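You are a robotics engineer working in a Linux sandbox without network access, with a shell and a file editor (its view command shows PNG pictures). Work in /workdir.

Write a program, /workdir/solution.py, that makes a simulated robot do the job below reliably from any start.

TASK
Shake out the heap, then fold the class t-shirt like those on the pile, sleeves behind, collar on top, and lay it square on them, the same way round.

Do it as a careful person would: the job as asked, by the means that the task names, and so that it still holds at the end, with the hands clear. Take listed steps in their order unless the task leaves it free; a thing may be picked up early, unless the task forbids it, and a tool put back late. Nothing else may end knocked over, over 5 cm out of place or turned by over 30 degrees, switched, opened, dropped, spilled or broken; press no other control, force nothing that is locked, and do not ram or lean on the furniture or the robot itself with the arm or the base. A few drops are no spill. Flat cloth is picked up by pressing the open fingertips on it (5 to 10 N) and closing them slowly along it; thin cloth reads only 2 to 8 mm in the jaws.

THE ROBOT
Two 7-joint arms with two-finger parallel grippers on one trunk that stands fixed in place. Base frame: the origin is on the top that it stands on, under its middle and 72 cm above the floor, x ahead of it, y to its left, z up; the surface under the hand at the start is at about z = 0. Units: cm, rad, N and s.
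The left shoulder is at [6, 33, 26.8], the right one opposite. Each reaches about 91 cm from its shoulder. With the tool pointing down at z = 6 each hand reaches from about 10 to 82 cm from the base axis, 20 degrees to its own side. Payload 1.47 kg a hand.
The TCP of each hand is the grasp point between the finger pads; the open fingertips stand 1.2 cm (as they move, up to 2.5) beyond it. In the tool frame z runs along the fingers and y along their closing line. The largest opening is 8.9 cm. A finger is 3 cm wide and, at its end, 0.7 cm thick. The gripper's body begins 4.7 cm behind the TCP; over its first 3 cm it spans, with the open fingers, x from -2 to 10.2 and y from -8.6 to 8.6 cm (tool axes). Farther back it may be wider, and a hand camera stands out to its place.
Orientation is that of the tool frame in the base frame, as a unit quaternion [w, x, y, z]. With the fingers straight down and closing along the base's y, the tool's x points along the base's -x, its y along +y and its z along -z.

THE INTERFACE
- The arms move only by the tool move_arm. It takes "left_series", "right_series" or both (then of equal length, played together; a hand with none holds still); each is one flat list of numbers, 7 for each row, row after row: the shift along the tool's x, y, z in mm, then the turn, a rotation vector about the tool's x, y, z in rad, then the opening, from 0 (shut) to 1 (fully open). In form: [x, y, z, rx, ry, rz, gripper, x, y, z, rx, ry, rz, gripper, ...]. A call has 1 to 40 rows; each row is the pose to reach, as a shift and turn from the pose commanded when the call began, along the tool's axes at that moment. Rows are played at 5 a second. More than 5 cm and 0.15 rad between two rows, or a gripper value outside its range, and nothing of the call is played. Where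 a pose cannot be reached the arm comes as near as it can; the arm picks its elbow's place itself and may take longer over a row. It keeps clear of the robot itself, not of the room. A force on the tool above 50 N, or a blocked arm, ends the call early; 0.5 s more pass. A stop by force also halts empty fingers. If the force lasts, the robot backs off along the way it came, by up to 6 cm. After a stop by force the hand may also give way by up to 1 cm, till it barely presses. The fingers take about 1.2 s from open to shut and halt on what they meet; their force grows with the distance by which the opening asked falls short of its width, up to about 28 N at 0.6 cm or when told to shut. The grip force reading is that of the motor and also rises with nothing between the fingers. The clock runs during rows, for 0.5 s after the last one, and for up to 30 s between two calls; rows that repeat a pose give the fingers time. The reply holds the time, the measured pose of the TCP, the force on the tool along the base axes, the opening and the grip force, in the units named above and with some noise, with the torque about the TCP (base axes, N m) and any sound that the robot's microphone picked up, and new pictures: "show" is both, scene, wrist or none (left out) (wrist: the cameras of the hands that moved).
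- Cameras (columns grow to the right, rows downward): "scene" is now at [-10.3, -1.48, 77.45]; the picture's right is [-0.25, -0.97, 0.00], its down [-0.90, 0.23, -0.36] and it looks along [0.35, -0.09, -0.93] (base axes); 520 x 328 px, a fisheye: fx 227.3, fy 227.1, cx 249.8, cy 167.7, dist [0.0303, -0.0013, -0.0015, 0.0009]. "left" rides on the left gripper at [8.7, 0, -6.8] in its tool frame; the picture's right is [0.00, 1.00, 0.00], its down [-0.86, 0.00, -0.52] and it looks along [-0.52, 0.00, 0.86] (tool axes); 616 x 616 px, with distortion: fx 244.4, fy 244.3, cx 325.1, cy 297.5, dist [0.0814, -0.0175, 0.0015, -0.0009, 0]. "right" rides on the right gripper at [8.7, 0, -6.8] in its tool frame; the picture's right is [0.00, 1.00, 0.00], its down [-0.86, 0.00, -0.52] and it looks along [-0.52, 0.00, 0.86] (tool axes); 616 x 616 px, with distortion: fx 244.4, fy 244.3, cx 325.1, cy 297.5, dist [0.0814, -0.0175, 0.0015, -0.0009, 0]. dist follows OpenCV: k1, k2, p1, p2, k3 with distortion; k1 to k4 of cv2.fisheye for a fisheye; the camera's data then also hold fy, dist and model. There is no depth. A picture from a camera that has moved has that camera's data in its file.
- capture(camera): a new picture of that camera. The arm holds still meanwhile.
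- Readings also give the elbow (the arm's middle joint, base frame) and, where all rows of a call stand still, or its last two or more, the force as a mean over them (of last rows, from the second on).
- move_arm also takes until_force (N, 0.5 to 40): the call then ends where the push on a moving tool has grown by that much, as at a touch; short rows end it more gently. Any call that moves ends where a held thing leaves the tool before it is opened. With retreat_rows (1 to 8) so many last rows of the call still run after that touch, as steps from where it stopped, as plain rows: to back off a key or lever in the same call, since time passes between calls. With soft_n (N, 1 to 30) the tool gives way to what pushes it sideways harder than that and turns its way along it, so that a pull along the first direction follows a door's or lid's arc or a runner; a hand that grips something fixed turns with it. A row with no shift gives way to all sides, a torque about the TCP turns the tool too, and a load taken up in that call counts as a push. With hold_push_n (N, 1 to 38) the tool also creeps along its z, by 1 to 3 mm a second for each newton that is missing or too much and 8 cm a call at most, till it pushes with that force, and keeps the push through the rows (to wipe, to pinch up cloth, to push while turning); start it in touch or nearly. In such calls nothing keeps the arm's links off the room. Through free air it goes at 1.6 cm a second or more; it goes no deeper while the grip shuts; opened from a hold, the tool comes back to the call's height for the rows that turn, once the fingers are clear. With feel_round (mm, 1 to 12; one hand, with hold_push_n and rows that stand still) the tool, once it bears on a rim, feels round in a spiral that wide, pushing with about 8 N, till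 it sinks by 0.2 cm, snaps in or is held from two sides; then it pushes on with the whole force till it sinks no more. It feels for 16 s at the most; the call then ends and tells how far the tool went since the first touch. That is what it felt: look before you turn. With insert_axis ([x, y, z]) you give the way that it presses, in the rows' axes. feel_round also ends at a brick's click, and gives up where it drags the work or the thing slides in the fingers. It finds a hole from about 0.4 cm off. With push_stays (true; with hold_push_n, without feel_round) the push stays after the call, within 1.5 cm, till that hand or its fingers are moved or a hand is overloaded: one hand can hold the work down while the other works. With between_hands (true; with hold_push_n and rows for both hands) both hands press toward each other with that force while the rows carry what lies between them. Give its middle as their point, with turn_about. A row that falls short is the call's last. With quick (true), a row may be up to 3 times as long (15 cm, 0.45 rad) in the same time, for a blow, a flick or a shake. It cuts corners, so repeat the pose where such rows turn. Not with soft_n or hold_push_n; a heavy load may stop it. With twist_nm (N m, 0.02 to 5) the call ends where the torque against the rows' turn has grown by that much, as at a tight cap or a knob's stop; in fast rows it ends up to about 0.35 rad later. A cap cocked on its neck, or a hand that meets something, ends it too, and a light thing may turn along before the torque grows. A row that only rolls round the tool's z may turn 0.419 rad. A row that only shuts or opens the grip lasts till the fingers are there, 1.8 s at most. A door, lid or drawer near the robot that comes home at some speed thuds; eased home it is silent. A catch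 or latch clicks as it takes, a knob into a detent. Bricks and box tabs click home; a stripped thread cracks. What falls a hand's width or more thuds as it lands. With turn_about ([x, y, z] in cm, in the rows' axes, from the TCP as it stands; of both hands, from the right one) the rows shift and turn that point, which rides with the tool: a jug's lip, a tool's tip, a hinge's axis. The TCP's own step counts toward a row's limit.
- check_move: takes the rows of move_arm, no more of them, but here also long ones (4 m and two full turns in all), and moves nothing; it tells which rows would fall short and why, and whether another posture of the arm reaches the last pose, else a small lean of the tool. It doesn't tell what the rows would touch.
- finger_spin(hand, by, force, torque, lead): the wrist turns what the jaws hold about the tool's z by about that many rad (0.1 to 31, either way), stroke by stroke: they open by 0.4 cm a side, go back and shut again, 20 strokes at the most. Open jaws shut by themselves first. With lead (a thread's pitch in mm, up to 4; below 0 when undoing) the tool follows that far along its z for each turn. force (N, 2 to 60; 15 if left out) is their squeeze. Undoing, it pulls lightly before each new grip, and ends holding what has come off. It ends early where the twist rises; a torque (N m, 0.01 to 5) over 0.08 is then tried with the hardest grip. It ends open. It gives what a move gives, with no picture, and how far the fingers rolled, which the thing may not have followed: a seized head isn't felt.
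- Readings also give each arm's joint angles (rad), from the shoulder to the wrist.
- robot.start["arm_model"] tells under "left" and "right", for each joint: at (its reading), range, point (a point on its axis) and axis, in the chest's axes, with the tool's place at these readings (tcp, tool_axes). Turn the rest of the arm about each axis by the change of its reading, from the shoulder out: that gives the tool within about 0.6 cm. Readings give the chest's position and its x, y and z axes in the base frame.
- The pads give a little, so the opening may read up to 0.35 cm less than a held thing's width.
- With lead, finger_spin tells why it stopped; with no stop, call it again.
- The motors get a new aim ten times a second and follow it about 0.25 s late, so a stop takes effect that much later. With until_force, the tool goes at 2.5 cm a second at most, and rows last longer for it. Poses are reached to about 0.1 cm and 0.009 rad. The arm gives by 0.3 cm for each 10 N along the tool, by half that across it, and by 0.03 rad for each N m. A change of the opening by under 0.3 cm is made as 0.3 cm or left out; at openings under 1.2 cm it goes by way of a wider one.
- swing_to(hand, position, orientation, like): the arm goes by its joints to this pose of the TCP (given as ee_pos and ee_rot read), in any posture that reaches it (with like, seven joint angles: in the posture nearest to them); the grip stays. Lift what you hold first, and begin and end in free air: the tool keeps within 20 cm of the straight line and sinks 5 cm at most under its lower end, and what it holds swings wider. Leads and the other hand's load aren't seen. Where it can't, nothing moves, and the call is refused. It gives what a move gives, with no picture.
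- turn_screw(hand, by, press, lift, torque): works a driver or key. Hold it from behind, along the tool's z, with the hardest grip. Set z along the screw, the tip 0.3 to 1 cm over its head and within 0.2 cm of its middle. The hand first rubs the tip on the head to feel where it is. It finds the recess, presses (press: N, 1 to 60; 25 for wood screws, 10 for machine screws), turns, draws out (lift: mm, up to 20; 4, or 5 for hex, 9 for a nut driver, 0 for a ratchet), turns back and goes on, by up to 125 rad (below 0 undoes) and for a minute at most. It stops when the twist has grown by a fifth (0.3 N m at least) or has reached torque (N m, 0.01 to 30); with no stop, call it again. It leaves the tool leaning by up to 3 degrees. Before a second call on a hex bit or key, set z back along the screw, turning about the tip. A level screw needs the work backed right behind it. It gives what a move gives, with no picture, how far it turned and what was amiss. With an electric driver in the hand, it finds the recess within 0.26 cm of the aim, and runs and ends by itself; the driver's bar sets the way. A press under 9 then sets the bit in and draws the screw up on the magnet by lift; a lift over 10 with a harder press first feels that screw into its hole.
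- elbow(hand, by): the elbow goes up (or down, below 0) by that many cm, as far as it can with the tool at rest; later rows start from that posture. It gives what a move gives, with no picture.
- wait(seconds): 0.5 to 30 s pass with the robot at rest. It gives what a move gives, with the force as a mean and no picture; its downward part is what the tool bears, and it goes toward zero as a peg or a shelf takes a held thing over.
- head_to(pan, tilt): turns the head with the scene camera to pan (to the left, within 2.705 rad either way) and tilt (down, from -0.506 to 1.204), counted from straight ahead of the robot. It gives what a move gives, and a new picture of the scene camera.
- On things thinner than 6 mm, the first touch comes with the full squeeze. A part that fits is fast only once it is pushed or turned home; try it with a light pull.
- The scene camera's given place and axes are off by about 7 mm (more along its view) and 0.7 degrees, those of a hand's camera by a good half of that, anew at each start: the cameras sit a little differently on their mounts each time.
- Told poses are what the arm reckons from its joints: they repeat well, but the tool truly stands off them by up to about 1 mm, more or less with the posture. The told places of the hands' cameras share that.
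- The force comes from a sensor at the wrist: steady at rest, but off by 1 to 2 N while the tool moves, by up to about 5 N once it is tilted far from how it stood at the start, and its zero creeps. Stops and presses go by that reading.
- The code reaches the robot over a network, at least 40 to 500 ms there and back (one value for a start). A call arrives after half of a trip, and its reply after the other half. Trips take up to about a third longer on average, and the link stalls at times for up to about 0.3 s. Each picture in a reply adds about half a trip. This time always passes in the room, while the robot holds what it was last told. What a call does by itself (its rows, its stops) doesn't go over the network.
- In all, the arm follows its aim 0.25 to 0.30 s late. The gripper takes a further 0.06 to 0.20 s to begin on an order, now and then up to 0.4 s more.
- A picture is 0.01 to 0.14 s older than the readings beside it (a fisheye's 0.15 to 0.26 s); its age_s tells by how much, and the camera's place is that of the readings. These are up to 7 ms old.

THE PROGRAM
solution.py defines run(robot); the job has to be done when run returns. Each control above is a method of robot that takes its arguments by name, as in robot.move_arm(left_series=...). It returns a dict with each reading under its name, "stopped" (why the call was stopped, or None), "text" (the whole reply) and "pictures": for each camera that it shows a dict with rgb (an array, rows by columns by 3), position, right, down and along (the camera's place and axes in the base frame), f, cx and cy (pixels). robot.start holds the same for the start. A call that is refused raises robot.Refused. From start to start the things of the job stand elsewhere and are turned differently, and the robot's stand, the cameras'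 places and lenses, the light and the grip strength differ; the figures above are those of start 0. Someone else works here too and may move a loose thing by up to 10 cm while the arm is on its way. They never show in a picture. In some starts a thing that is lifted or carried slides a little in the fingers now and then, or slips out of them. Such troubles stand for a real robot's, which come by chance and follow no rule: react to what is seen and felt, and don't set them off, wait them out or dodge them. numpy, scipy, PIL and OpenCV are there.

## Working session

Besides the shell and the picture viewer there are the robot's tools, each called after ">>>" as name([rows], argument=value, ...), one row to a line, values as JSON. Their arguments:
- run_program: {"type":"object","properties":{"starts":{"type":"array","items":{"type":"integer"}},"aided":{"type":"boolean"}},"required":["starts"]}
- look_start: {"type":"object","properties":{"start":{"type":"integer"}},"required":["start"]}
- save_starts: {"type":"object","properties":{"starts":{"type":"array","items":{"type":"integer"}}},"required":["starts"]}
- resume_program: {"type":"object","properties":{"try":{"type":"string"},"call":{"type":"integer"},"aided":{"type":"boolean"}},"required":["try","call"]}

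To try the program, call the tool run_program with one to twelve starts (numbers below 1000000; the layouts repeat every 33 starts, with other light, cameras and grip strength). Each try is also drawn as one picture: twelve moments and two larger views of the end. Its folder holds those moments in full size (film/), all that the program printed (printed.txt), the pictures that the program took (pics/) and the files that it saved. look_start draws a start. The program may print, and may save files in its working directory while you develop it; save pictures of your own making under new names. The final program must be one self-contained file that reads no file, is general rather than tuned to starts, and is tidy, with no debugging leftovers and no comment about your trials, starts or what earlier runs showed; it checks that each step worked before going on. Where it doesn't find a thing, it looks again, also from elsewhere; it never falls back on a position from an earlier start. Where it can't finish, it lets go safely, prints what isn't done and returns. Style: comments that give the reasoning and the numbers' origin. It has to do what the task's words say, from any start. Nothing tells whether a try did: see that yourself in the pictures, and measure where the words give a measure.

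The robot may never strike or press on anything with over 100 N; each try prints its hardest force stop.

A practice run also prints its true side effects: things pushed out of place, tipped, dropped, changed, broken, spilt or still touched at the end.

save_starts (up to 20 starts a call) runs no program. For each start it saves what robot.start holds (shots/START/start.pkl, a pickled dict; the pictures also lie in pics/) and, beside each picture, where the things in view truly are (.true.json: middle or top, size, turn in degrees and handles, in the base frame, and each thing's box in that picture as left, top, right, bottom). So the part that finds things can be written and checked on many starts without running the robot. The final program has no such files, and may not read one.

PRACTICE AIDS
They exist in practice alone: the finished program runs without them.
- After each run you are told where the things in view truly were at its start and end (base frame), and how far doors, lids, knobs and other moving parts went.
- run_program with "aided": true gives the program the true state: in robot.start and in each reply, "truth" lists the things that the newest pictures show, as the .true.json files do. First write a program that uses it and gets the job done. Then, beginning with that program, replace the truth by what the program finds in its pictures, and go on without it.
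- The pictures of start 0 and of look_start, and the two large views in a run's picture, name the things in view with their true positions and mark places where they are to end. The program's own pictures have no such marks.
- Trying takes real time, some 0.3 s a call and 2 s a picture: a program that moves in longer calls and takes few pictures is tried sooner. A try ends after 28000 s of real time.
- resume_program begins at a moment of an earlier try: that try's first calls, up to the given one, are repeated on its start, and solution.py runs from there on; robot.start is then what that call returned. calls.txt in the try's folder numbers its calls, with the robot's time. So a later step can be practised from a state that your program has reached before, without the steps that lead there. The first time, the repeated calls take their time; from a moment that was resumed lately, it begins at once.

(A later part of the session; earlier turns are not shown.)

```bash
cd /workdir; cat src/i_pile.py src/j_job.py; cat dev/dbg.py dev/e15.py
```

```text
# ---------------------------------------------------------------- onto the pile

# The mast stands between the place for folding and the pile, and cloth held in two hands cannot pass it;
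# held in one, the packet would fall apart. So it is pushed past the mast, lying flat, and lifted from there.
ON_PACKET = 0.6  # the height of its layers under the fingers
FOLD_INSET = 2.5  # the pinch lies this far inside the fold, with the outer finger just beyond it
MAST_X = -5.0  # where the mast stands at the height of the wrists
ROUNDING = 1.5  # the pile's top is seen this much shorter and narrower than its rounded sides stand


class Packet:
    """The folded shirt as seen: its frame lies in the middle and heads toward the fold."""

    def __init__(self, view, near):
        frame, _, self.width = squared(view.points, near)
        back = frame.local(view.points)[:, 0].min()  # the tips of the collar
        front = np.nanmedian(edges(frame.local(view.points)[:, ::-1], np.linspace(-0.35, 0.35, 7) * self.width)[1])
        self.frame, self.length, self.view = Frame(frame.place([(back + front) / 2, 0]), frame.angle), front - back, view
        self.cloth = patch(-self.length / 2, self.length / 2, self.width / 2)

    def faults(self, pile, slack=0.0):
        """What keeps it from passing as neatly folded, by the task's measures and slack cm more."""
        off = np.subtract([self.length, self.width], [pile.length + ROUNDING, pile.width + ROUNDING])
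        beyond = np.abs(self.frame.local(self.view.points)) - [self.length / 2, self.width / 2]
        checks = {"is not of the pile's size": np.abs(off).max() < 2.5 + slack,
                  "has cloth sticking out": beyond.max() < 2.0 + slack,
                  "is not square": self.view.area(self.view.mask) > 0.85 * (self.length - slack) * (self.width - slack),
                  "is rumpled": self.view.roughness() < 11 + slack,
                  "does not show its print": self.view.shows_print()}
        return [fault for fault, passed in checks.items() if not passed]

    def holds(self, track, side, turns, lean=0.0):
        """Local ways of both hands at the ends of the fold; lean swings the fingertips toward the collar."""
        local = self.frame.local(self.view.points)
        right, left = np.mean(edges(local, self.length / 2 - FOLD_INSET - np.array([0, 1, 2])), 1)
        half = np.fmin(np.fmax((left - right) / 2, self.width / 2 - 1.5), self.width / 2) - 2.2
        return {h: changed(way, lean=np.multiply.outer(lean, [-1, 0])) for h, way in abreast(track, half, side, turns).items()}


class Piler(Folder):
    def object_to(self, faults):
        if faults:
            raise Setback("the folded shirt " + " and ".join(faults))

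    def see_packet(self, near, slack=1.0):
        packet = Packet(self.look(near.place(patch(-11, 11, 10)), level=1.5), near)
        self.object_to(packet.faults(self.room.pile, slack))
        return packet

    def gates(self):
        """Frames in the gaps between the post and the pedestals, heading toward the pile's side of the robot."""
        for shoulder in SHOULDER.values():
            pedestal = shoulder[:2]
            middle = unit(pedestal) * (np.linalg.norm(pedestal) + POST_RADIUS - PEDESTAL_RADIUS) / 2
            yield Frame(middle, heading(left_of(pedestal) * np.sign(left_of(pedestal)[0] * self.room.pile.frame.origin[0])))

    def find_station(self, packet):
        """A gate, and a place beyond it where both hands get at the packet's fold."""
        pile, plans = self.room.pile, []
        beyond, front = np.sign(pile.frame.origin[0] - MAST_X), packet.length / 2 - FOLD_INSET
        options = [packet.holds([(front, ON_PACKET)], side, (np.pi, np.pi)) for side in (1, -1)]
        for gate in self.gates():
            def fit(frames):
                way = [Frame(gate.origin + share * (frames.origin - gate.origin),
                             gate.angle + share ** 2 * wrap(frames.angle - gate.angle)) for share in (0.4, 0.7, 1)]
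                firm = self.room.table.inside(frames.place([(front, b) for b in (-7, 7)])).min(-1) - 3
                return np.min([self.room.for_sliding(step.place(packet.cloth)).min(-1) for step in way] + [firm], 0)

            def cost(frames):
                corners = frames.place([(front, b) for b in (-packet.width / 2, packet.width / 2)])
                wrong_side = np.maximum(3 - beyond * (corners[..., 0] - MAST_X), 0).max(-1)
                return (wrong_side + 0.7 * np.abs(wrap(frames.angle + np.pi - pile.frame.angle))
                        + 0.5 * np.abs(wrap(frames.angle - gate.angle)) + 0.04 * np.linalg.norm(frames.origin - gate.origin, axis=-1))

            station, margin = self.room.best_frame(fit, (0, 0), [options], gate.place([12, 0]), 16, cost, enough=2.5)
            plans.append((margin - cost(station), gate, station))
        return max(plans, key=lambda plan: plan[0])[1:]

    def slide(self, hand, way, force=4.0):
        """Presses the open fingertips lightly on the packet, which makes it follow them as a whole."""
        self.touch_down({hand: way[0]})
        self.play({hand: [self.where(hand)] * 4}, hold_push_n=force)
        for first in range(1, len(way), 4):
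            part = {hand: way[first:first + 4] + pose((self.where(hand) - way[0])[Z] * UP)}
            if not self.go(part, step=2, hold_push_n=force):
                break
            # Close by its own base the arm has to lay its elbow over, which it does in plain rows only.
            if not self.arrived(part, 1.0):
                nearest = np.argmin(np.linalg.norm((part[hand] - self.where(hand))[:, :2], axis=1))
                self.go({hand: changed(part[hand], tip=at_height(part[hand], self.where(hand)[Z]))[nearest:]}, step=2)
        self.let_go(hand, span=way[0, OPENING])

    def push(self, packet, goals):
        """Slides the packet over the table through the frames in goals."""
        lead = 3.0  # the fingers stand this far ahead of its middle, so that they mostly pull

        def margins(ways):
            (way,) = ways.values()
            turned = np.pi * (np.cos(way[..., :1, TURN] - packet.frame.angle) < 0)
            cloth = self.room.for_sliding(Frame(way[..., :2], way[..., TURN] + turned).place(packet.cloth - [lead, 0]))
            return np.concatenate([self.room.for_arms(ways, folded=9.5), cloth], -1)

        frames = [packet.frame] + goals
        keys = pose([at_height(frame.origin, ON_PACKET) for frame in frames], np.unwrap([frame.angle for frame in frames]), opening=7)
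        way = resampled(keys, np.linspace(0, len(keys) - 1, 13))
        way[:, :2] += lead * along(way[:, TURN])
        give = np.outer([0] + [1] * 11 + [0], (2, 0, 0.2, 0, 0)) + (0, 0, 0, 0.15, 0.02)
        options = [{h: facing(h, way + pose(turn=turn))} for h in HANDS for turn in (0, np.pi)]
        _, ways, room = self.choose(options, give=give, enough=1.5, margins=margins)
        if room < -2.5:
            raise Setback("there is no room to push the packet along")
        self.slide(*next(iter(ways.items())))

    def tow(self, packet):
        """Brings the packet through the gap between the post and a pedestal, till the hands have room to lift it.

        Returns it as then seen, and the ways for lifting it.
        """
        gate, station = self.find_station(packet)
        for arrivals in (0, 0, 0, 1, 1, 2):
            off = np.linalg.norm(packet.frame.origin - station.origin) + 10 * abs(wrap(packet.frame.angle - station.angle))
            if off < 8:
                ways, room = self.lifting_ways(packet)
                if room > (-2 if off < 3 else -arrivals):
                    return packet, ways
            ahead, aside = gate.local(packet.frame.origin)
            if ahead > -6 or gate.local(station.origin)[0] < -17:
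                goals = [station]
            elif abs(aside) < 6 and abs(wrap(packet.frame.angle - gate.angle)) < 0.35:
                goals = [Frame(gate.place([-6, 0]), gate.angle), station]
            else:
                # The mouth of the gate, or as near to it as the table allows.
                mouths = Frame(gate.place([(-17, b) for b in range(-5, 6)]), np.full(11, gate.angle))
                rooms = np.minimum(self.room.for_sliding(mouths.place(packet.cloth)).min(-1), 3)
                goals = [mouths[np.argmax(rooms - 0.1 * np.abs(np.arange(-5, 6)))]]
            self.push(packet, goals)
            packet = self.see_packet(goals[-1])
        raise Setback("there is no room to lift the packet onto the pile")

    def lifting_ways(self, packet):
        """The ways that lift the packet by its fold and lay it on the pile, collar first; and their room."""
        pile, start = self.room.pile, packet.frame
        target = Frame(pile.frame.origin, start.angle + wrap(pile.frame.angle + np.pi - start.angle))
        front, hang = packet.length / 2 - FOLD_INSET, packet.length - FOLD_INSET - 0.5
        shares = np.linspace(0, 1, 7)
        lay = np.c_[front - (hang + 0.5) * (1 - shares), pile.height + 1.3 + (hang - 1) * (1 - shares)]
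        lay = np.vstack([lay[0] + [0, 2.5], lay])
        options, costs = [], []
        for side, turns in ((side, turns) for side in (1, -1) for turns in IN_OR_OUT):
            lift = start.ways(packet.holds([(front, z) for z in (ON_PACKET, 4, 12, 21)], side, turns))
            # Near the mast the wrists have to stay back while the fingertips reach the collar's end.
            for lean, bulge in ((lean, bulge) for lean in (0, 0.5, 1.0) for bulge in (0, 8)):
                end = target.ways(packet.holds(lay, side, turns, lean + (0.35 - lean) * np.r_[0, shares] ** 2))
                for h in HANDS:
                    end[h] = changed(end[h], turn=lift[h][0, TURN] + target.angle - start.angle)
                carry = swing(at_row(lift, -1), at_row(end, 0))
                away = pose(np.outer(bulge * np.sin(np.linspace(0, np.pi, 5)), [np.sign(pile.frame.origin[0] - MAST_X), 0, 0]))
                ways = joined(lift, {h: way + away for h, way in carry.items()}, at_row(end, slice(1, None)))
                options.append({h: facing(h, way) for h, way in ways.items()})
                costs.append(0.5 * lean + 0.03 * bulge + 1.5 * np.count_nonzero(np.equal(turns, 0)))
        give = np.array([AT_PINCH] + [(0, 0, 0.2, 0.3, 0.5)] * 13 + [(0, 0, 0.12, 0.2, 0.3)] * 2)
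        return self.choose(options, costs, give, enough=1.5, tries=8)[1:]

    def lift_onto_pile(self, ways):
        self.pinch(at_row(ways, 0), DEEP_SPAN, lifted=at_row(ways, 1))
        for part, step in ((slice(2, 4), 3), (slice(4, 9), 3), (slice(9, None), 2)):
            self.move(at_row(ways, part), step=step)
        self.let_go(*HANDS, span=DEEP_SPAN)

    def see_on_pile(self, packet):
        """How far the packet lies off the pile's middle, and what else is amiss.

        Its outline merges with the pile's, so its print tells where it lies.
        """
        pile = self.room.pile
        view = self.top_view(self.photograph(*self.overhead(pile.frame.origin)), pile.frame.origin, pile.height + 1.2)
        if not view or not view.shows_print():
            return np.zeros(2), ["does not show its print"]
        off = pile.frame.local(view.picture).mean(0) + packet.frame.local(packet.view.picture).mean(0)
        local = pile.frame.local(view.points)
        beyond = np.r_[local.max(0), -local.min(0)] - np.tile([pile.length + ROUNDING, pile.width + ROUNDING], 2) / 2
        checks = {"does not lie square on the pile": beyond.max() < 2.5 and np.abs(off).max() < 2.5,
                  "is not of the pile's size": (beyond[:2] + beyond[2:]).max() < 3,
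                  "is rumpled": view.roughness() < 12 and len(view.picture) > 0.7 * len(packet.view.picture)}
        return off, [fault for fault, passed in checks.items() if not passed]

    def square_up(self, packet):
        """Nudges the packet to the pile's middle; returns what is still amiss."""
        pile = self.room.pile
        off, faults = self.see_on_pile(packet)
        for _ in range(2):
            if not 1.5 < np.linalg.norm(off) < 6:
                break
            # It follows the fingers for about 70 % of their way; they stand ahead of its middle, so as to pull.
            stroke = pile.frame.place([at_height(off * (1 - share / 0.7) - 3 * unit(off), pile.height + 1) for share in (0, 1)])
            options = [{h: facing(h, pose(stroke, turn, opening=7))} for h in HANDS for turn in pile.frame.angle + QUARTERS]
            _, ways, room = self.choose(options, give=AT_PINCH)
            if room < -1:
                break
            self.slide(*next(iter(ways.items())), force=3)
            off, faults = self.see_on_pile(packet)
        return faults


# ---------------------------------------------------------------- the job

LAST_START = 1000.0  # s; no new attempt begins later, and one takes some 500 s


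class Job(Piler):
    def has_time(self):
        return self.now["t"] < LAST_START

    def object_to(self, faults):
        """With no time left to fold it anew, a packet with faults still goes onto the pile."""
        if self.has_time():
            super().object_to(faults)

    def find_shirt(self, sights):
        """The view of the shirt on the table: by the head's pictures, by new ones, or by a hand's over the zone."""
        for turn in (0.0, 0.4, -0.4):
            if not sights:
                self.travel({})
            pieces = self.cloth_on_table(sights or self.look_round(turn))
            view = pieces and self.look(max(pieces, key=len)[::5], level=2.0, needed=False)
            if view:
                return view
            sights = None
        return self.look(self.zone + patch(-20, 20, 20), level=2.0)

    def put_down(self):
        """What a hand still holds up is laid out in the zone, so that it does not fall on anything."""
        try:
            high = sorted((h for h in self.holding if self.where(h)[Z] > 8), key=self.width)
            self.let_go(*(self.holding - set(high[-1:])), rise=4)
            if high:
                self.draw_out(high[-1], DROP)
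        except (Setback, self.robot.Refused) as trouble:
            print("The shirt is let go where it is:", trouble)
        self.let_go(*self.holding)

    def take_off_pile(self):
        pile = self.room.pile
        spot = pile.frame.place([[0, 0, pile.height + 1]])
        ways = self.choose([{h: facing(h, pose(spot, turn))} for h in HANDS for turn in EIGHTHS], give=AT_PINCH)[1]
        self.pinch(at_row(ways, 0))
        self.draw_out(*ways, DROP)
        self.let_go(*ways)

    def work(self):
        """Returns what is amiss at the end; after a setback it goes on from what is then seen."""
        sights = self.survey()
        self.zone = self.find_zone()
        self.plan_laying()
        self.plan_opening([-side for side in self.laying])
        on_pile, near, amiss = False, None, None
        while amiss is None or self.has_time():
            try:
                if amiss:
                    self.put_down()
                if on_pile:
                    self.take_off_pile()
                    on_pile = False
                if not near:
                    near = self.fold(*self.lay_flat(self.find_shirt(sights)))
                seen, near = near, None
                packet = self.see_packet(seen, slack=0.0)
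                # The pile may have been moved meanwhile.
                self.room.pile = self.measure_pile(self.room.pile.frame.origin, self.room.pile.height) or self.room.pile
                packet, ways = self.tow(packet)
                near = packet.frame  # if the fingers get no hold, the packet still lies there
                self.lift_onto_pile(ways)
                on_pile, near = True, None
                self.object_to(faults := self.square_up(packet))
                return faults and "the folded shirt " + " and ".join(faults)
            except (Setback, self.robot.Refused) as trouble:
                sights, amiss = None, str(trouble)
                print(f"At {self.now['t']:.0f} s: {amiss}.")
        return amiss

    def stand_clear(self):
        if self.holding:
            self.put_down()
        if self.room:
            self.travel({})


def run(robot):
    job = Job(robot)
    for step in (job.work, job.stand_clear):
        try:
            amiss = step()
        except (Setback, robot.Refused) as trouble:
            amiss = trouble
        if amiss:
            print(f"Not done: {amiss}.")


# ---- development only
import time, pickle, sys, os
_T0 = time.time(); _N = [0]; LIMIT = [1e9]
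class Overtime(BaseException): pass
def LOG(*a):
    open('log.txt', 'a').write(' '.join(str(x) for x in a) + '\n')
def print(*a): LOG('SAYS', *a)
def F(a, k=1): return ','.join(f'{v:.{k}f}' for v in np.ravel(a))
def who(n=2, skip=('go', 'play', 'call', 'move', '_logged', 'who', 'wrapper', 'lk')):
    fr = sys._getframe(1); names = []
    while fr and len(names) < n:
        if fr.f_code.co_name not in skip and fr.f_code.co_name[0] not in '_<': names.append(fr.f_code.co_name)
        fr = fr.f_back
    return '<'.join(names)
_call = Arms.call
def _logged(self, name, **kw):
    if time.time() - _T0 > LIMIT[0]: raise Overtime()
    l = _call(self, name, **kw); _N[0] += 1
    LOG(f"{_N[0]} [{time.time()-_T0:.0f} t={l['t']:.1f} c={time.process_time():.0f}] {who()} " + ' '.join(f"{h[0].upper()} {F(self.where(h)[:6])} w{l[h+'_grip_width']} F{l[h+'_wrist_force'][2]:.0f} q{F(l[h+'_joint angles'])}" for h in HANDS), (l.get('stopped') or '')[:150], ' '.join(x[:200] for x in l['text'].split('\n') if 'short' in x))
    return l
Arms.call = _logged
def truth(r, tag=''):
    T = [t for t in r.get('truth', []) if 'teal' in t['name']]
    if not T: return None
    T = T[0]; LOG(f"   truth {tag} own {T['own_corners']} neck {T['neck']} open {T['lies_open']} top {T['top_z']} corners {T['corners']}"); return T
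def ident(robot):
    for s in range(33):
        d = pickle.load(open(f'/workdir/shots/{s}/start.pkl', 'rb'))
        if np.allclose(d['left_ee_pos'], robot.start['left_ee_pos'], atol=.1) and np.allclose(d['right_ee_pos'], robot.start['right_ee_pos'], atol=.1): return s
_V = [0]
def snap(view, tag, marks=(), half=32):
    c = view.colours; g = np.exp(c[..., 2]); im = np.clip(np.stack([g * np.exp(c[..., 1]), g, g * np.exp(c[..., 0])], -1) * 1.15, 0, 255).astype('u1')
    im[~view.seen] = 40
    if view.mask is not None:
        im[view.mask & ~ndimage.binary_erosion(view.mask)] = (255, 255, 0)
        if view.area(view.mask) < 600 and max(box(view.points)[2:]) < 30: half = 20
    im = np.ascontiguousarray(im)
    for m in marks:
        i = (np.asarray(m)[:2] - view.grid.corner) / view.grid.cell; cv2.circle(im, (int(i[1]), int(i[0])), 1, (0, 0, 255), -1)
    n = im.shape[0] // 2; k = min(n, int(half / view.grid.cell)); im = im[n - k:n + k, n - k:n + k][::-1, ::-1]
    _V[0] += 1; cv2.imwrite(f'v{_V[0]:02d}_{tag}.png', im)
    pickle.dump((view.grid.corner, np.packbits(view.mask), view.mask.shape, view.picture.astype('f2')), open(f'v{_V[0]:02d}.pkl', 'wb'))
def after(cls, name, f):
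    o = getattr(cls, name)
    def wrapper(self, *a, **k):
        r = o(self, *a, **k); f(self, r, *a); return r
    setattr(cls, name, wrapper)
def _looked(self, view, *a):
    if view is None: LOG('   nothing seen'); return
    T = truth(self.shot, 'look')
    snap(view, f'{_N[0]}' + who(1)[:9], T['own_corners'] + [T['neck']] if T else ())
after(Eyes, 'look', _looked)
def _picture(self, camera):
    self.shot = self.robot.capture(camera=camera); _N[0] += 1; return self.shot['pictures'][camera]
Arms.picture = _picture
def _chosen(self, r, *a):
    lean = max(np.linalg.norm(w[0, LEAN]) for w in r[1].values())
    if who(1) not in ('let_go', 'height_by_sight', 'take_sleeves') and who(2) != 'spreading_ways<take_sleeves' and (r[2] < .5 or who(1) in ('lifting_ways',)): LOG('   room', who(1), ''.join(h[0] for h in r[1]), r[0], round(float(r[2]), 1), 'lean0', F(lean, 2))
after(Hands, 'choose', _chosen)
after(Hands, 'find_way', lambda self, r, *a: r[1] > 1.2 and LOG('   lack', ''.join(h[0] for h in r[0]), F(r[1])))
def _flat(self, r, view, laid):
    f, l, w = squared(view.points, Frame(laid.origin, laid.angle + np.pi), .08, .5); a, b = edges(f.local(view.points), np.linspace(.05, .85, 9) * l)
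    LOG('   FLAT' if r else '   notflat', f't={self.now["t"]:.0f}', F([l, w]), 'print', len(view.picture) // 16, F(f.local(view.picture).mean(0) - [l, 0]) if len(view.picture) else '', F(b, 0), F(-a, 0), 'rough', F(view.roughness(), 0))
after(Layer, 'lies_flat', _flat)
def _faults(self, r, pile, *a):
    loc = self.frame.local(self.view.points); v = self.view
    LOG('   packet', F(self.frame.origin, 0), F(np.degrees(wrap(self.frame.angle)), 0), 'LW', F([self.length, self.width]), 'w', F(np.diff(edges(loc, [9, 4.5, 0, -4, -7]), axis=0)), 'out', F((np.abs(loc) - [self.length / 2, self.width / 2]).max(0)),
        'fill', F(v.area(v.mask) / self.length / self.width, 2), 'pr', F(self.frame.local(v.picture).mean(0)) if len(v.picture) else '', 'rough', F(v.roughness(), 0), *r)
after(Packet, 'faults', _faults)
def _tv(pic, middle, height, o=Eyes.top_view):
    v = o(pic, middle, height); _tv.last = v; return v
Eyes.top_view = staticmethod(_tv)
def _onpile(self, r, packet):
    p, v = self.room.pile, _tv.last; loc = p.frame.local(v.points); T = truth(self.shot, 'end')
    snap(v, f'{_N[0]}pile', [*p.frame.place([(a * 11.45, b * 9.45) for a in (-1, 0, 1) for b in (-1, 0, 1)])], 20)
    LOG('   ONPILE', f't={self.now["t"]:.0f}', 'off', F(r[0]), 'ext', F(loc.max(0)), F(-loc.min(0)), 'w', F(np.diff(edges(loc, [-9, -4.5, 0, 4, 7]), axis=0)), 'rough', F(v.roughness(), 0), *r[1])
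    if T: LOG('   END corners', F(p.frame.local(T['corners'])), 'own', F(p.frame.local(T['own_corners'])), 'neck', F(p.frame.local(T['neck'])), 'top', T['top_z'])
after(Piler, 'see_on_pile', _onpile)
after(Folder, 'fold_side', lambda self, r, v, f, s, *a: LOG('   side', F(np.diff(edges(f.local(r.points), [3, 11, 19, 27, 35]), axis=0)), 'rough', F(r.roughness(), 0)))
after(Piler, 'find_station', lambda self, r, *a: LOG('   station', F(r[1].origin), F(np.degrees(wrap(r[1].angle)), 0)))
after(Hands, 'pinch', lambda self, r, *a: who(1) in ('tuck_under', 'lift_onto_pile') and LOG('   held', F([self.width(h) for h in HANDS if h in self.holding], 2)))
after(Eyes, 'measure_pile', lambda self, p, *a: LOG('pile', *((F(p.frame.origin), F(np.degrees(p.frame.angle)), F([p.length, p.width, p.height])) if p else ())))
after(Layer, 'take_sleeves', lambda self, r, v, *a: LOG('   sleeves', r, 'print', len(v.picture) // 16))
after(Opener, 'take_diagonal', lambda self, r, *a: LOG('   diag'))
after(Layer, 'lay_by_hem', lambda self, r, *a: LOG('   hem', [s for s, f in self.laying.items() if f is r], F(a[1])))
def keep(j):
    pickle.dump(dict(table=vars(j.room.table), pile=(j.room.pile.frame.origin, j.room.pile.frame.angle, j.room.pile.length, j.room.pile.width, j.room.pile.height), zone=j.zone), open('state.pkl', 'wb'))
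def _planned(j, *a):
    LOG('final', *[f'{n}{s}: {F(f.origin, 0)} {F(np.degrees(wrap(f.angle)), 0)}' for n, d in (('L', j.laying), ('S', j.spreading)) for s, f in d.items()]); keep(j)
    j.call('head_to', pan=0 if j.zone[0] > 0 else -2.7, tilt=1.2)
after(Opener, 'plan_opening', _planned)
_usable = usable
def usable(plans):
    LOG('bf', *[f'{s}: {F(p[0])}' for s, p in plans.items()]); return _usable(plans)
def guarded(f):
    def run(robot):
        import traceback
        try: f(robot)
        except Overtime: LOG('OVERTIME')
        except Exception: LOG(traceback.format_exc())
    return run
_run = run

def _lenient(self, faults):
    if faults: LOG('   FAULT', faults)
    if self.packet_size > 29 or 'does not show its print' in faults: Piler.object_to(self, faults)
Job.object_to = _lenient
after(Packet, 'faults', lambda p, r, *a: setattr(Job, 'packet_size', max(p.length, p.width)))
after(Piler, 'see_on_pile', lambda *a: setattr(Job, 'packet_size', 0))
after(Layer, 'lies_flat', lambda j, r, *a: r and LIMIT.__setitem__(0, 4800))

@guarded
def run(robot):
    sid = ident(robot); STYLE['taut'] = 1.2 * ((sid or 0) % 2); LOG('layout', sid, 'taut', STYLE['taut']); LIMIT[0] = 3400
    _run(robot)
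```

```bash
cd /workdir; sed -n '/def best_frame/,$p' src/c_room.py; sed -n 1,22p src/d_hands.py; cat dev/mocks.sh dev/mock.py; cat /tmp/dbgm.py
```

```text
    def best_frame(self, fit, heart, stages, middle, within, cost, enough=4.0):
        """Where a piece of work has most room at least cost; its local point heart lies near middle.

        fit gives the cloth's margin for frames; each stage is a list of options for the hands.
        """
        def rate(frames):
            penalty, margin = cost(frames), np.minimum(fit(frames), enough)
            for count, options in zip([1000] + [300] * len(stages), stages):
                keep = np.argsort(penalty - margin, kind="stable")[:count]
                frames, penalty = frames[keep], penalty[keep]
                margin = np.minimum(margin[keep], self.for_stage(frames, options))
            order = np.argsort(penalty - margin, kind="stable")
            return frames[order], margin[order]

        def spread(middles, angles, shifts, turns):
            off = np.stack(np.meshgrid(shifts, shifts, turns, indexing="ij"), -1).reshape(-1, 3)
            angles = (angles[:, None] + off[:, 2]).ravel()
            return Frame((middles[:, None] + off[:, :2]).reshape(-1, 2) - Frame((0, 0), angles).place(heart), angles)

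        frames, _ = rate(spread(np.array([middle[:2]], float), np.zeros(1),
                                np.arange(-within, within + 1, 4.0), np.arange(0, 2 * np.pi, np.pi / 12)))
        frames, margin = rate(spread(frames[:8].place(heart), frames.angle[:8], [-1.4, 0, 1.4], [-0.1, -0.05, 0, 0.05, 0.1]))
        return frames[0], float(margin[0])


def ease(ways, margins, give, enough):
    """Bends the hands' ways smoothly till they have enough room; returns them and the price of the bending.

    give: for each pose, the shift and rise (cm), the turn, and the lean toward the camera's side and
    across it (rad) that are each worth 1 cm of room.
    """
    seed = np.array(list(ways.values()))
    count, ahead = seed.shape[1], along(seed[..., TURN])
    shift, rise, turn, pitch, side = np.broadcast_to(give, (count, 5)).T[..., None]
    kinds = [pose(shift * [1, 0, 0]), pose(shift * [0, 1, 0]), pose(rise * UP), pose(turn=turn[:, 0]),
             pose(lean=pitch * ahead), pose(lean=side * left_of(ahead))]
    moves = np.array([kind * only[:, None, None] for kind in kinds if kind.any() for only in np.eye(len(ways))])
    knots = min(count, 8)
    bumps = np.exp(-(np.linspace(0, knots - 1, count)[:, None] - np.arange(knots)) ** 2)

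    def bent(amounts):
        return seed + np.einsum("mhsd,sm->hsd", moves, bumps @ amounts.reshape(knots, -1))

    def lack(plans):
        return np.maximum(enough - margins(dict(zip(ways, np.moveaxis(plans, -3, 0)))), 0)

    def slopes(amounts):
        # A pose's room depends on that pose alone, so one trial for each kind of move serves all poses.
        lacks = lack(bent(amounts) + 0.03 * np.r_[0 * moves[:1], moves])
        by_knot = np.einsum("msg,sk->sgkm", (lacks[1:] - lacks[0]) / 0.03, bumps)
        return np.vstack([by_knot.reshape(-1, len(amounts)), np.eye(len(amounts))])

    amounts = optimize.least_squares(lambda a: np.r_[lack(bent(a)).ravel(), a], np.zeros(knots * len(moves)),
                                     slopes, max_nfev=14, ftol=0.02).x
    return dict(zip(ways, bent(amounts))), float(np.sum(amounts ** 2) / knots)


# ---------------------------------------------------------------- the hands at work

PINCH_SPAN = 3.0
# How readily a pose gives way (see ease): at a pinch both fingertips have to meet the cloth together.
AT_PINCH, WITH_CLOTH, IN_THE_AIR = (0, 0, 0.12, 0.15, 0.04), (0, 0, 0.3, 0.35, 0.3), (4, 4, 0.6, 0.3, 0.3)


class Setback(Exception):
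    """A step has not worked; the job goes on from what is then seen."""


def from_pinch(count):
    """The give of a way that begins with a pinch."""
    return np.array([AT_PINCH] + [WITH_CLOTH] * (count - 1))


def at_row(ways, rows):
    return {h: way[rows] for h, way in ways.items()}


cd /workdir; export OMP_NUM_THREADS=1 OPENBLAS_NUM_THREADS=1; echo "$@" | tr ' ' '\n' | xargs -P2 -I{} sh -c "python3 dev/mock.py {} $MV"
for s in "$@"; do echo "== $s $(grep -v '^[0-9]' /tmp/mock$s/log.txt | grep -v '^pile\|   packet\|^None\|Traceback\|held\|flat\|FLAT\|   side\|^layout\|diag\|ONPILE\|\^\^' | tr -s ' ' | tr '\n' ';' | sed 's/room //g; s/lean0 //g; s/tuck_under/t/g; s/lifting_ways/T3/g; s/ print [0-9]*//g; s/\] [0-9.]*;/];/g' | cut -c1-${W:-620}) $(grep '^[0-9]' /tmp/mock$s/log.txt | tail -1 | cut -d' ' -f1,3,4)"; done
python3 - "$@" <<'P'
import sys,cv2,numpy as np,os
ims=[cv2.imread(f'/tmp/mock{s}/plan.png') for s in sys.argv[1:] if os.path.exists(f'/tmp/mock{s}/plan.png')]; N=min(5,len(ims)); ims+=[ims[0]*0]*(-len(ims)%N)
cv2.imwrite('v/a.jpg',np.vstack([np.hstack(ims[i:i+N]) for i in range(0,len(ims),N)]))
P
import sys,pickle,os,json,re,glob,time
# mock.py layout [pile x,y,deg] [k=v ...]: the geometry of a run, with cloth that does what it should
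S=int(sys.argv[1]); tag=sys.argv[1]; os.makedirs(f'/tmp/mock{tag}',exist_ok=True)
code=open('/workdir/solution.py').read(); os.chdir(f'/tmp/mock{tag}'); os.system('rm -f *')
exec(code)
VAR=dict(a.split('=') for a in sys.argv[2:] if '=' in a)
tabs=pickle.load(open('/workdir/dev/tabs.pkl','rb'))
for f in glob.glob('/workdir/runs/0*/state.pkl'):
    n=int(f.split('start')[1].split('/')[0])%33
    if n not in tabs: tabs[n]=pickle.load(open(f,'rb'))['table']
for n in (8,9): tabs.setdefault(n,tabs[13])
PILES={1:(-26.7,-18,-47),3:(-20,-16.3,-70),4:(-18.4,-13.7,-25),5:(-19.7,-14.2,-74),6:(-24.7,-9.8,-30),8:(-22.3,-9.5,-12),9:(-20.2,-7.3,-39),10:(-23.4,-3.1,-66),12:(-19.3,-10.6,-15),13:(-21.6,-9.3,-33),15:(-16.3,-10.3,-51)}
for f in glob.glob(f'/workdir/shots/{S}/pics/*.true.json'):
    for t in json.load(open(f))['things']:
        if 'folded' in t['name']: PILES[S]=(*t.get('centre',t.get('middle'))[:2],t['yaw']+90)
for f in glob.glob('/workdir/runs/01[89]*/state.pkl'):
    o,a=pickle.load(open(f,'rb'))['pile'][:2]; PILES[int(f.split('start')[1].split('/')[0])]=(*o,np.degrees(a))
famA=S in (0,2,7,11,14,28)
P=PILES.get(S,(-23,-8,-45)); P=[eval(a) for a in sys.argv[2:] if ',' in a][0] if any(',' in a for a in sys.argv[2:]) else P
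PF=Frame(P[:2],np.radians(P[2]))
CL=[np.array([43,-38.] if famA else [20,2.])+along(np.arange(12)*np.pi/6)*[9,11]]
def inside(poly,xy):
    g=Grid((0,0),100,.25); im=np.zeros(g.xy.shape[:2],'u1'); cv2.fillPoly(im,[np.round((poly-g.corner)/.25)[:,::-1].astype('i4')],1); i=np.clip(((xy-g.corner)/.25).astype(int),0,799); return im[i[...,0],i[...,1]]>0
class Rob:
    class Refused(Exception): pass
    def __init__(s):
        s.start=pickle.load(open(f'/workdir/shots/{S}/start.pkl','rb')); s.now=dict(s.start); s.a=Arms(s); s.turn={h:s.a.where(h)[TURN] for h in HANDS}; s.t0=time.process_time(); s.T=0
    def reply(s,dt): s.T+=dt; s.now=dict(s.now,t=s.T+time.process_time()-s.t0,stopped=None,text=''); return s.now
    def move_arm(s,show=None,quick=False,**k):
        s.a.now=s.now; s.now=dict(s.now)
        for h in HANDS:
            if h+'_series' not in k: continue
            rows=np.reshape(k[h+'_series'],(-1,7)); p,ax=s.a.measured(h); lim=3 if quick else 1
            d=np.diff(np.r_[np.zeros((1,7)),rows],axis=0); assert np.linalg.norm(d[:,:3],axis=1).max()<=50*lim and len(rows)<=40
            prev=Rotation.identity()
            for r in rows:
                R=Rotation.from_rotvec(r[3:6]); assert (prev.inv()*R).magnitude()<=.15*lim,(prev.inv()*R).magnitude(); prev=R
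                A=ax@R.as_matrix(); lean=unit(A[:2,2])*np.arccos(min(1,-A[2,2])); up=Rotation.from_rotvec(at_height(left_of(lean),0)).as_matrix()@A
                s.turn[h]+=wrap(heading(up[:,0])-s.turn[h]); q=p+ax@r[:3]/10; b=bearing(h,q-24.7*A[:,2])
                if abs(s.turn[h]-b)>3.05 and s.T>4: LOG('!! roll',h,s.turn[h]-b)
            x,y,z,w=Rotation.from_matrix(A).as_quat(); s.now[h+'_ee_pos']=list(q); s.now[h+'_ee_rot']=[w,x,y,z]; s.now[h+'_grip_width']=round(max(rows[-1,6]*8.9,.4),1)
            s.now[h+'_joint angles']=[-b*SIDES[h]]+[0]*5+[(s.turn[h]-b)*SIDES[h]]
        return s.reply(len(rows)*.2+.8)
    def check_move(s,**k): return {'text':'every row is in reach','every row is in reach':1}
    def swing_to(s,**k): return s.reply(1)
    def wait(s,seconds): return s.reply(seconds)
    def head_to(s,**k): return s.reply(2)
    def capture(s,camera):
        t=time.process_time()
        s.a.now=s.now; p,ax=s.a.measured(camera); pic=dict(s.start['pictures'][camera]); pic.update(position=p+ax@[8.7,0,-6.8],right=ax@[0,1,0],down=ax@unit([-.86,0,-.52]),along=ax@unit([-.52,0,.86]),dist=[0]*5)
        v,u=np.mgrid[:616,:616].astype('f4'); rays=pic['along']+((u-pic['cx'])/pic['f'])[...,None]*pic['right']+((v-pic['cy'])/pic['fy'])[...,None]*pic['down']
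        hit=lambda z:(pic['position']+rays*((z-pic['position'][2])/np.minimum(rays[...,2:],-.05)))[...,:2]
        im=np.zeros((616,616,3),'u1')+np.array([190,150,85],'u1'); im[inside(CL[0],hit(.8))]=(45,100,80)
        if len(CL)>1: im[np.linalg.norm(hit(.8)-CL[1],axis=-1)<3]=(210,130,40)
        l=PF.local(hit(5.8)); im[(abs(l[...,0])<10.9)&(abs(l[...,1])<9)]=(45,100,80); im[(abs(l[...,0]+5)<3)&(abs(l[...,1])<4)]=(210,130,40)
        pic['rgb']=im; s.t0+=time.process_time()-t; return dict(s.reply(.4),pictures={camera:pic})
Hands.straighten=lambda *a:None
def sym(p): p=np.array(p,float); return np.r_[p,p[::-1]*[1,-1]]
def tinit(self,v): self.__dict__.update(tabs[S])
Table.__init__=tinit
Eyes.cloth_on_table=lambda self,s:[Grid(CL[0].mean(0),8,1).xy.reshape(-1,2)[::2]]+[PF.place(patch(-11,11,9)).repeat(9,0)]*(not self.room.pile)
def hook(cls,name,f):
    o=getattr(cls,name)
    def wrapper(self,*a,**k): f(self,*a,**k); return o(self,*a,**k)
    setattr(cls,name,wrapper)
def put(p,*pr): CL[:]=[p,*pr]
hook(Opener,'draw_out',lambda j,h,w:put(j.drawing[h].place(sym([(-5,1),(5,7),(30,2)]))))
cnt=[0]; FACE=['face' not in VAR]
def ld(j,ways,frame):
    if who(2).endswith('<spread'):
        cnt[0]+=1; put(frame.place(sym([(0,15),(21,15),(25,22),(29,20)]) if cnt[0]>1 else np.array([(1,8),(22,22),(27,20),(27,-20),(22,-22)])))
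        if cnt[0]==1 and 'pr' in VAR: CL.append(frame.place([18,0]))
    else:
        lk.k=getattr(lk,'k',0)+1; put(frame.place(T),*[frame.place([15,0])]*('face' not in VAR or lk.k>1)); lk.f=frame; lk.n=0
T=sym([(-1,5),(3,15),(7,23),(15,20),(15,15.3),(40,15.3)])
def lk(j,expected,*a,**k):
    if who(1)=='fold_side':
        lk.n+=1; put(lk.f.place(np.clip(T,[-9,-8.4],[99,99 if lk.n==1 else 8.4])),lk.f.place([15,0]))
    if who(2)=='see_packet<work': put(lk.f.place(sym([(2,9.8),(24.5,8.5)])),lk.f.place([18,0]))
hook(Opener,'lay_down',ld)
hook(Eyes,'look',lk)
hook(Piler,'push',lambda j,pk,frames:put(frames[-1].place(sym([(-11.2,9.8),(11.2,8.5)])),frames[-1].place([5,0])))
def t3(j,ways): j.slung=ways; put(np.array([(90,90),(91,90),(90,91.)]))
hook(Piler,'lift_onto_pile',t3)
Job.has_time=lambda j:j.now['t']<100
_hbt=Eyes.height_by_touch
Eyes.height_by_touch=lambda j,p:(_hbt(j,p),5.8)[1]
ident=lambda r:S
PUSH=[]
hook(Eyes,'survey',lambda j:globals().__setitem__('J',j))
after(Hands,'choose',lambda j,r,*a:who(1)=='push' and PUSH.extend(r[1].values()))
run(Rob())
if 'J' in globals():
    H=300; g=Grid((0,0) if famA else (8,-2),62,124/H); t=J.room.table; im=np.full(g.xy.shape[:2]+(3,),60,'u1')
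    im[t.inside(g.xy)>0]=(110,170,210); im[t.from_walls(g.xy)+3<0]=(200,200,200); im[J.room.pile.outside(g.xy)<0]=(80,130,30)
    PX=lambda p:tuple(int(v) for v in ((np.asarray(p)[:2]-g.corner)/g.cell)[::-1])
    for h in HANDS: cv2.circle(im,PX(SHOULDER[h]),int(6.5/g.cell),(255,255,255),-1)
    cv2.circle(im,PX((0,0)),int(4.3/g.cell),(0,0,0),-1)
    poly=lambda p,c,cl=True:cv2.polylines(im,[np.array([PX(q) for q in p])],cl,c,1)
    poly(PF.place([(0,0),(11,0)]),(0,0,0))
    for s,f in J.laying.items(): poly(f.place(T),(255,0,0) if s>0 else (0,0,255))
    for s,f in J.spreading.items(): poly(f.place(sym([(0,15),(21,15),(25,22),(29,20)])),(0,255,255) if s>0 else (255,255,0))
    for w in PUSH:
        for q in w[::3]: poly(Frame(q[:2],q[3]).place(sym([(-10.7,9.4),(10.7,9.4)])),(0,90,0))
    if hasattr(J,'slung'):
        for h,w in J.slung.items():
            for q in w: poly([q[:2],flange(q)[:2]],(255,0,255) if h=='left' else (255,255,255))
    im=np.ascontiguousarray(im[::-1,::-1]); cv2.putText(im,tag,(2,14),0,.5,(0,0,255),2); cv2.imwrite('plan.png',im)
KINDS='wall below mastH mastA self span j1 roll lean'.split()
def _why(self, r, *a):
    if r[2] < VARW and who(1) != 'let_go':
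        m = self.margins(r[1]); names=[h[0]+k for h in ([x for x in self.holding if x not in r[1]]+list(r[1])) for k in KINDS]+['arms']*2
        LOG('   why', who(1), [(i, names[np.argmin(x)], round(float(x.min()),1)) for i,x in enumerate(m) if x.min()<0.3], {h:F(w[0,:6]) for h,w in r[1].items()})
VARW=0
after(Hands,'choose',_why)
```

```bash
cd /workdir; cat src/*.py dev/dbg.py dev/e15.py /tmp/dbgm.py > solution.py; time MV="face=1" W=3000 bash dev/mocks.sh 4 13; grep -v '^[0-9]' /tmp/mock4/log.txt | sed -n '/hem/,/diag/p' | cut -c1-330 | head -30
```

```text
== 4 bf 1: -0.4 -1: -2.5;bf 1: 1.7 -1: 1.6;final L1: 19,-24 48 L-1: 54,7 -150 S1: 22,-13 51 S-1: 41,-16 138; sleeves -1; hem [1]; why take_sleeves [(0, 'lwall', -6.1)] {'left': '40.0,-32.1,0.1,-3.4,0.0,0.0', 'right': '8.3,-3.7,0.1,1.2,0.0,0.0'}; why take_sleeves [(0, 'rwall', -5.7)] {'left': '8.3,-3.7,0.1,1.2,0.0,0.0', 'right': '40.0,-32.1,0.1,2.1,0.0,0.0'}; sleeves None; hem [1]; station -6.4,12.2 -177; push l 1 -0.5 0.00; why push [(3, 'lspan', -0.4), (4, 'lspan', -1.0), (5, 'lspan', -1.4), (6, 'lspan', -1.6), (7, 'lspan', -0.9), (8, 'lspan', 0.0)] {'left': '16.6,13.0,0.6,-0.2,0.0,-0.0'}; T3 lr 44 -1.2 0.12; why T3 [(0, 'rmastH', -1.2)] {'left': '-15.2,18.0,0.6,-4.6,-0.0,0.0', 'right': '-14.1,5.4,0.6,4.9,0.1,0.1'}; 186 t=422.3 c=25]
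== 13 bf 1: -0.4 -1: -2.3;bf 1: 1.9 -1: 1.5;final L1: 19,-24 48 L-1: 54,6 -153 S1: 23,-16 54 S-1: 40,-18 135; sleeves -1; hem [1]; why take_sleeves [(0, 'lwall', -6.1)] {'left': '40.0,-32.1,0.1,-3.4,0.0,0.0', 'right': '8.3,-3.7,0.1,1.2,0.0,0.0'}; why take_sleeves [(0, 'rwall', -5.7)] {'left': '8.3,-3.7,0.1,1.2,0.0,0.0', 'right': '40.0,-32.1,0.1,2.1,0.0,0.0'}; sleeves None; hem [1]; station -6.4,12.2 -177; push l 1 -0.5 0.00; why push [(3, 'lspan', -0.4), (4, 'lspan', -1.0), (5, 'lspan', -1.4), (6, 'lspan', -1.6), (7, 'lspan', -0.9), (8, 'lspan', 0.0)] {'left': '16.6,13.0,0.6,-0.2,0.0,-0.0'}; T3 lr 44 -0.9 0.06; why T3 [(0, 'rmastH', -0.9)] {'left': '-15.2,18.0,0.6,-4.6,-0.0,0.0', 'right': '-14.1,5.4,0.6,4.8,0.1,0.0'}; 182 t=412.1 c=25]
   hem [1] 29.6
   notflat t=171 41.2,30.5 print 0  15,15,15,15,15,15,21,23,20 15,15,15,15,15,15,21,22,20 rough 0
   why take_sleeves [(0, 'lwall', -6.1)] {'left': '40.0,-32.1,0.1,-3.4,0.0,0.0', 'right': '8.3,-3.7,0.1,1.2,0.0,0.0'}
   why take_sleeves [(0, 'rwall', -5.7)] {'left': '8.3,-3.7,0.1,1.2,0.0,0.0', 'right': '40.0,-32.1,0.1,2.1,0.0,0.0'}
   sleeves None print 0
   diag
   hem [1] 29.6
   FLAT t=275 41.2,30.5 print 27 -15.8,0.1 15,15,15,15,15,15,21,23,20 15,15,15,15,15,15,21,22,20 rough 0
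   held 0.40,0.40
   side 23.6,23.6,23.6,29.1,28.6 rough 0
   held 0.40,0.40
   side 16.7,16.7,16.7,16.8,16.6 rough 0
   held 0.40,0.40
   packet 28,-14 48 LW 22.2,17.9 w 17.2,17.4,17.9,18.2,18.8 out 0.1,0.7 fill 1.01 pr 4.5,0.0 rough 0
pile -18.4,-13.7 -25.0 21.7,17.9,5.8
   station -6.4,12.2 -177
   packet 20,12 170 LW 22.1,18.0 w 16.9,17.6,18.0,18.4,18.8 out 0.0,0.7 fill 1.00 pr 5.0,0.2 rough 0
   room push l 1 -0.5 lean0 0.00
   why push [(3, 'lspan', -0.4), (4, 'lspan', -1.0), (5, 'lspan', -1.4), (6, 'lspan', -1.6), (7, 'lspan', -0.9), (8, 'lspan', 0.0)] {'left': '16.6,13.0,0.6,-0.2,0.0,-0.0'}
   packet -6,12 -175 LW 22.4,17.5 w 16.9,17.4,17.9,17.3,17.9 out 0.3,1.2 fill 1.00 pr 5.2,0.1 rough 0
   room lifting_ways lr 44 -1.2 lean0 0.12
   why lifting_ways [(0, 'rmastH', -1.2)] {'left': '-15.2,18.0,0.6,-4.6,-0.0,0.0', 'right': '-14.1,5.4,0.6,4.9,0.1,0.1'}
   held 0.40,0.40
   ONPILE t=420 off 0.4,-0.2 ext 10.3,8.4 10.5,8.8 w 17.1,17.0,17.0,17.0,17.1 rough 0
real	0m26.586s
user	0m49.544s
sys	0m1.785s
```

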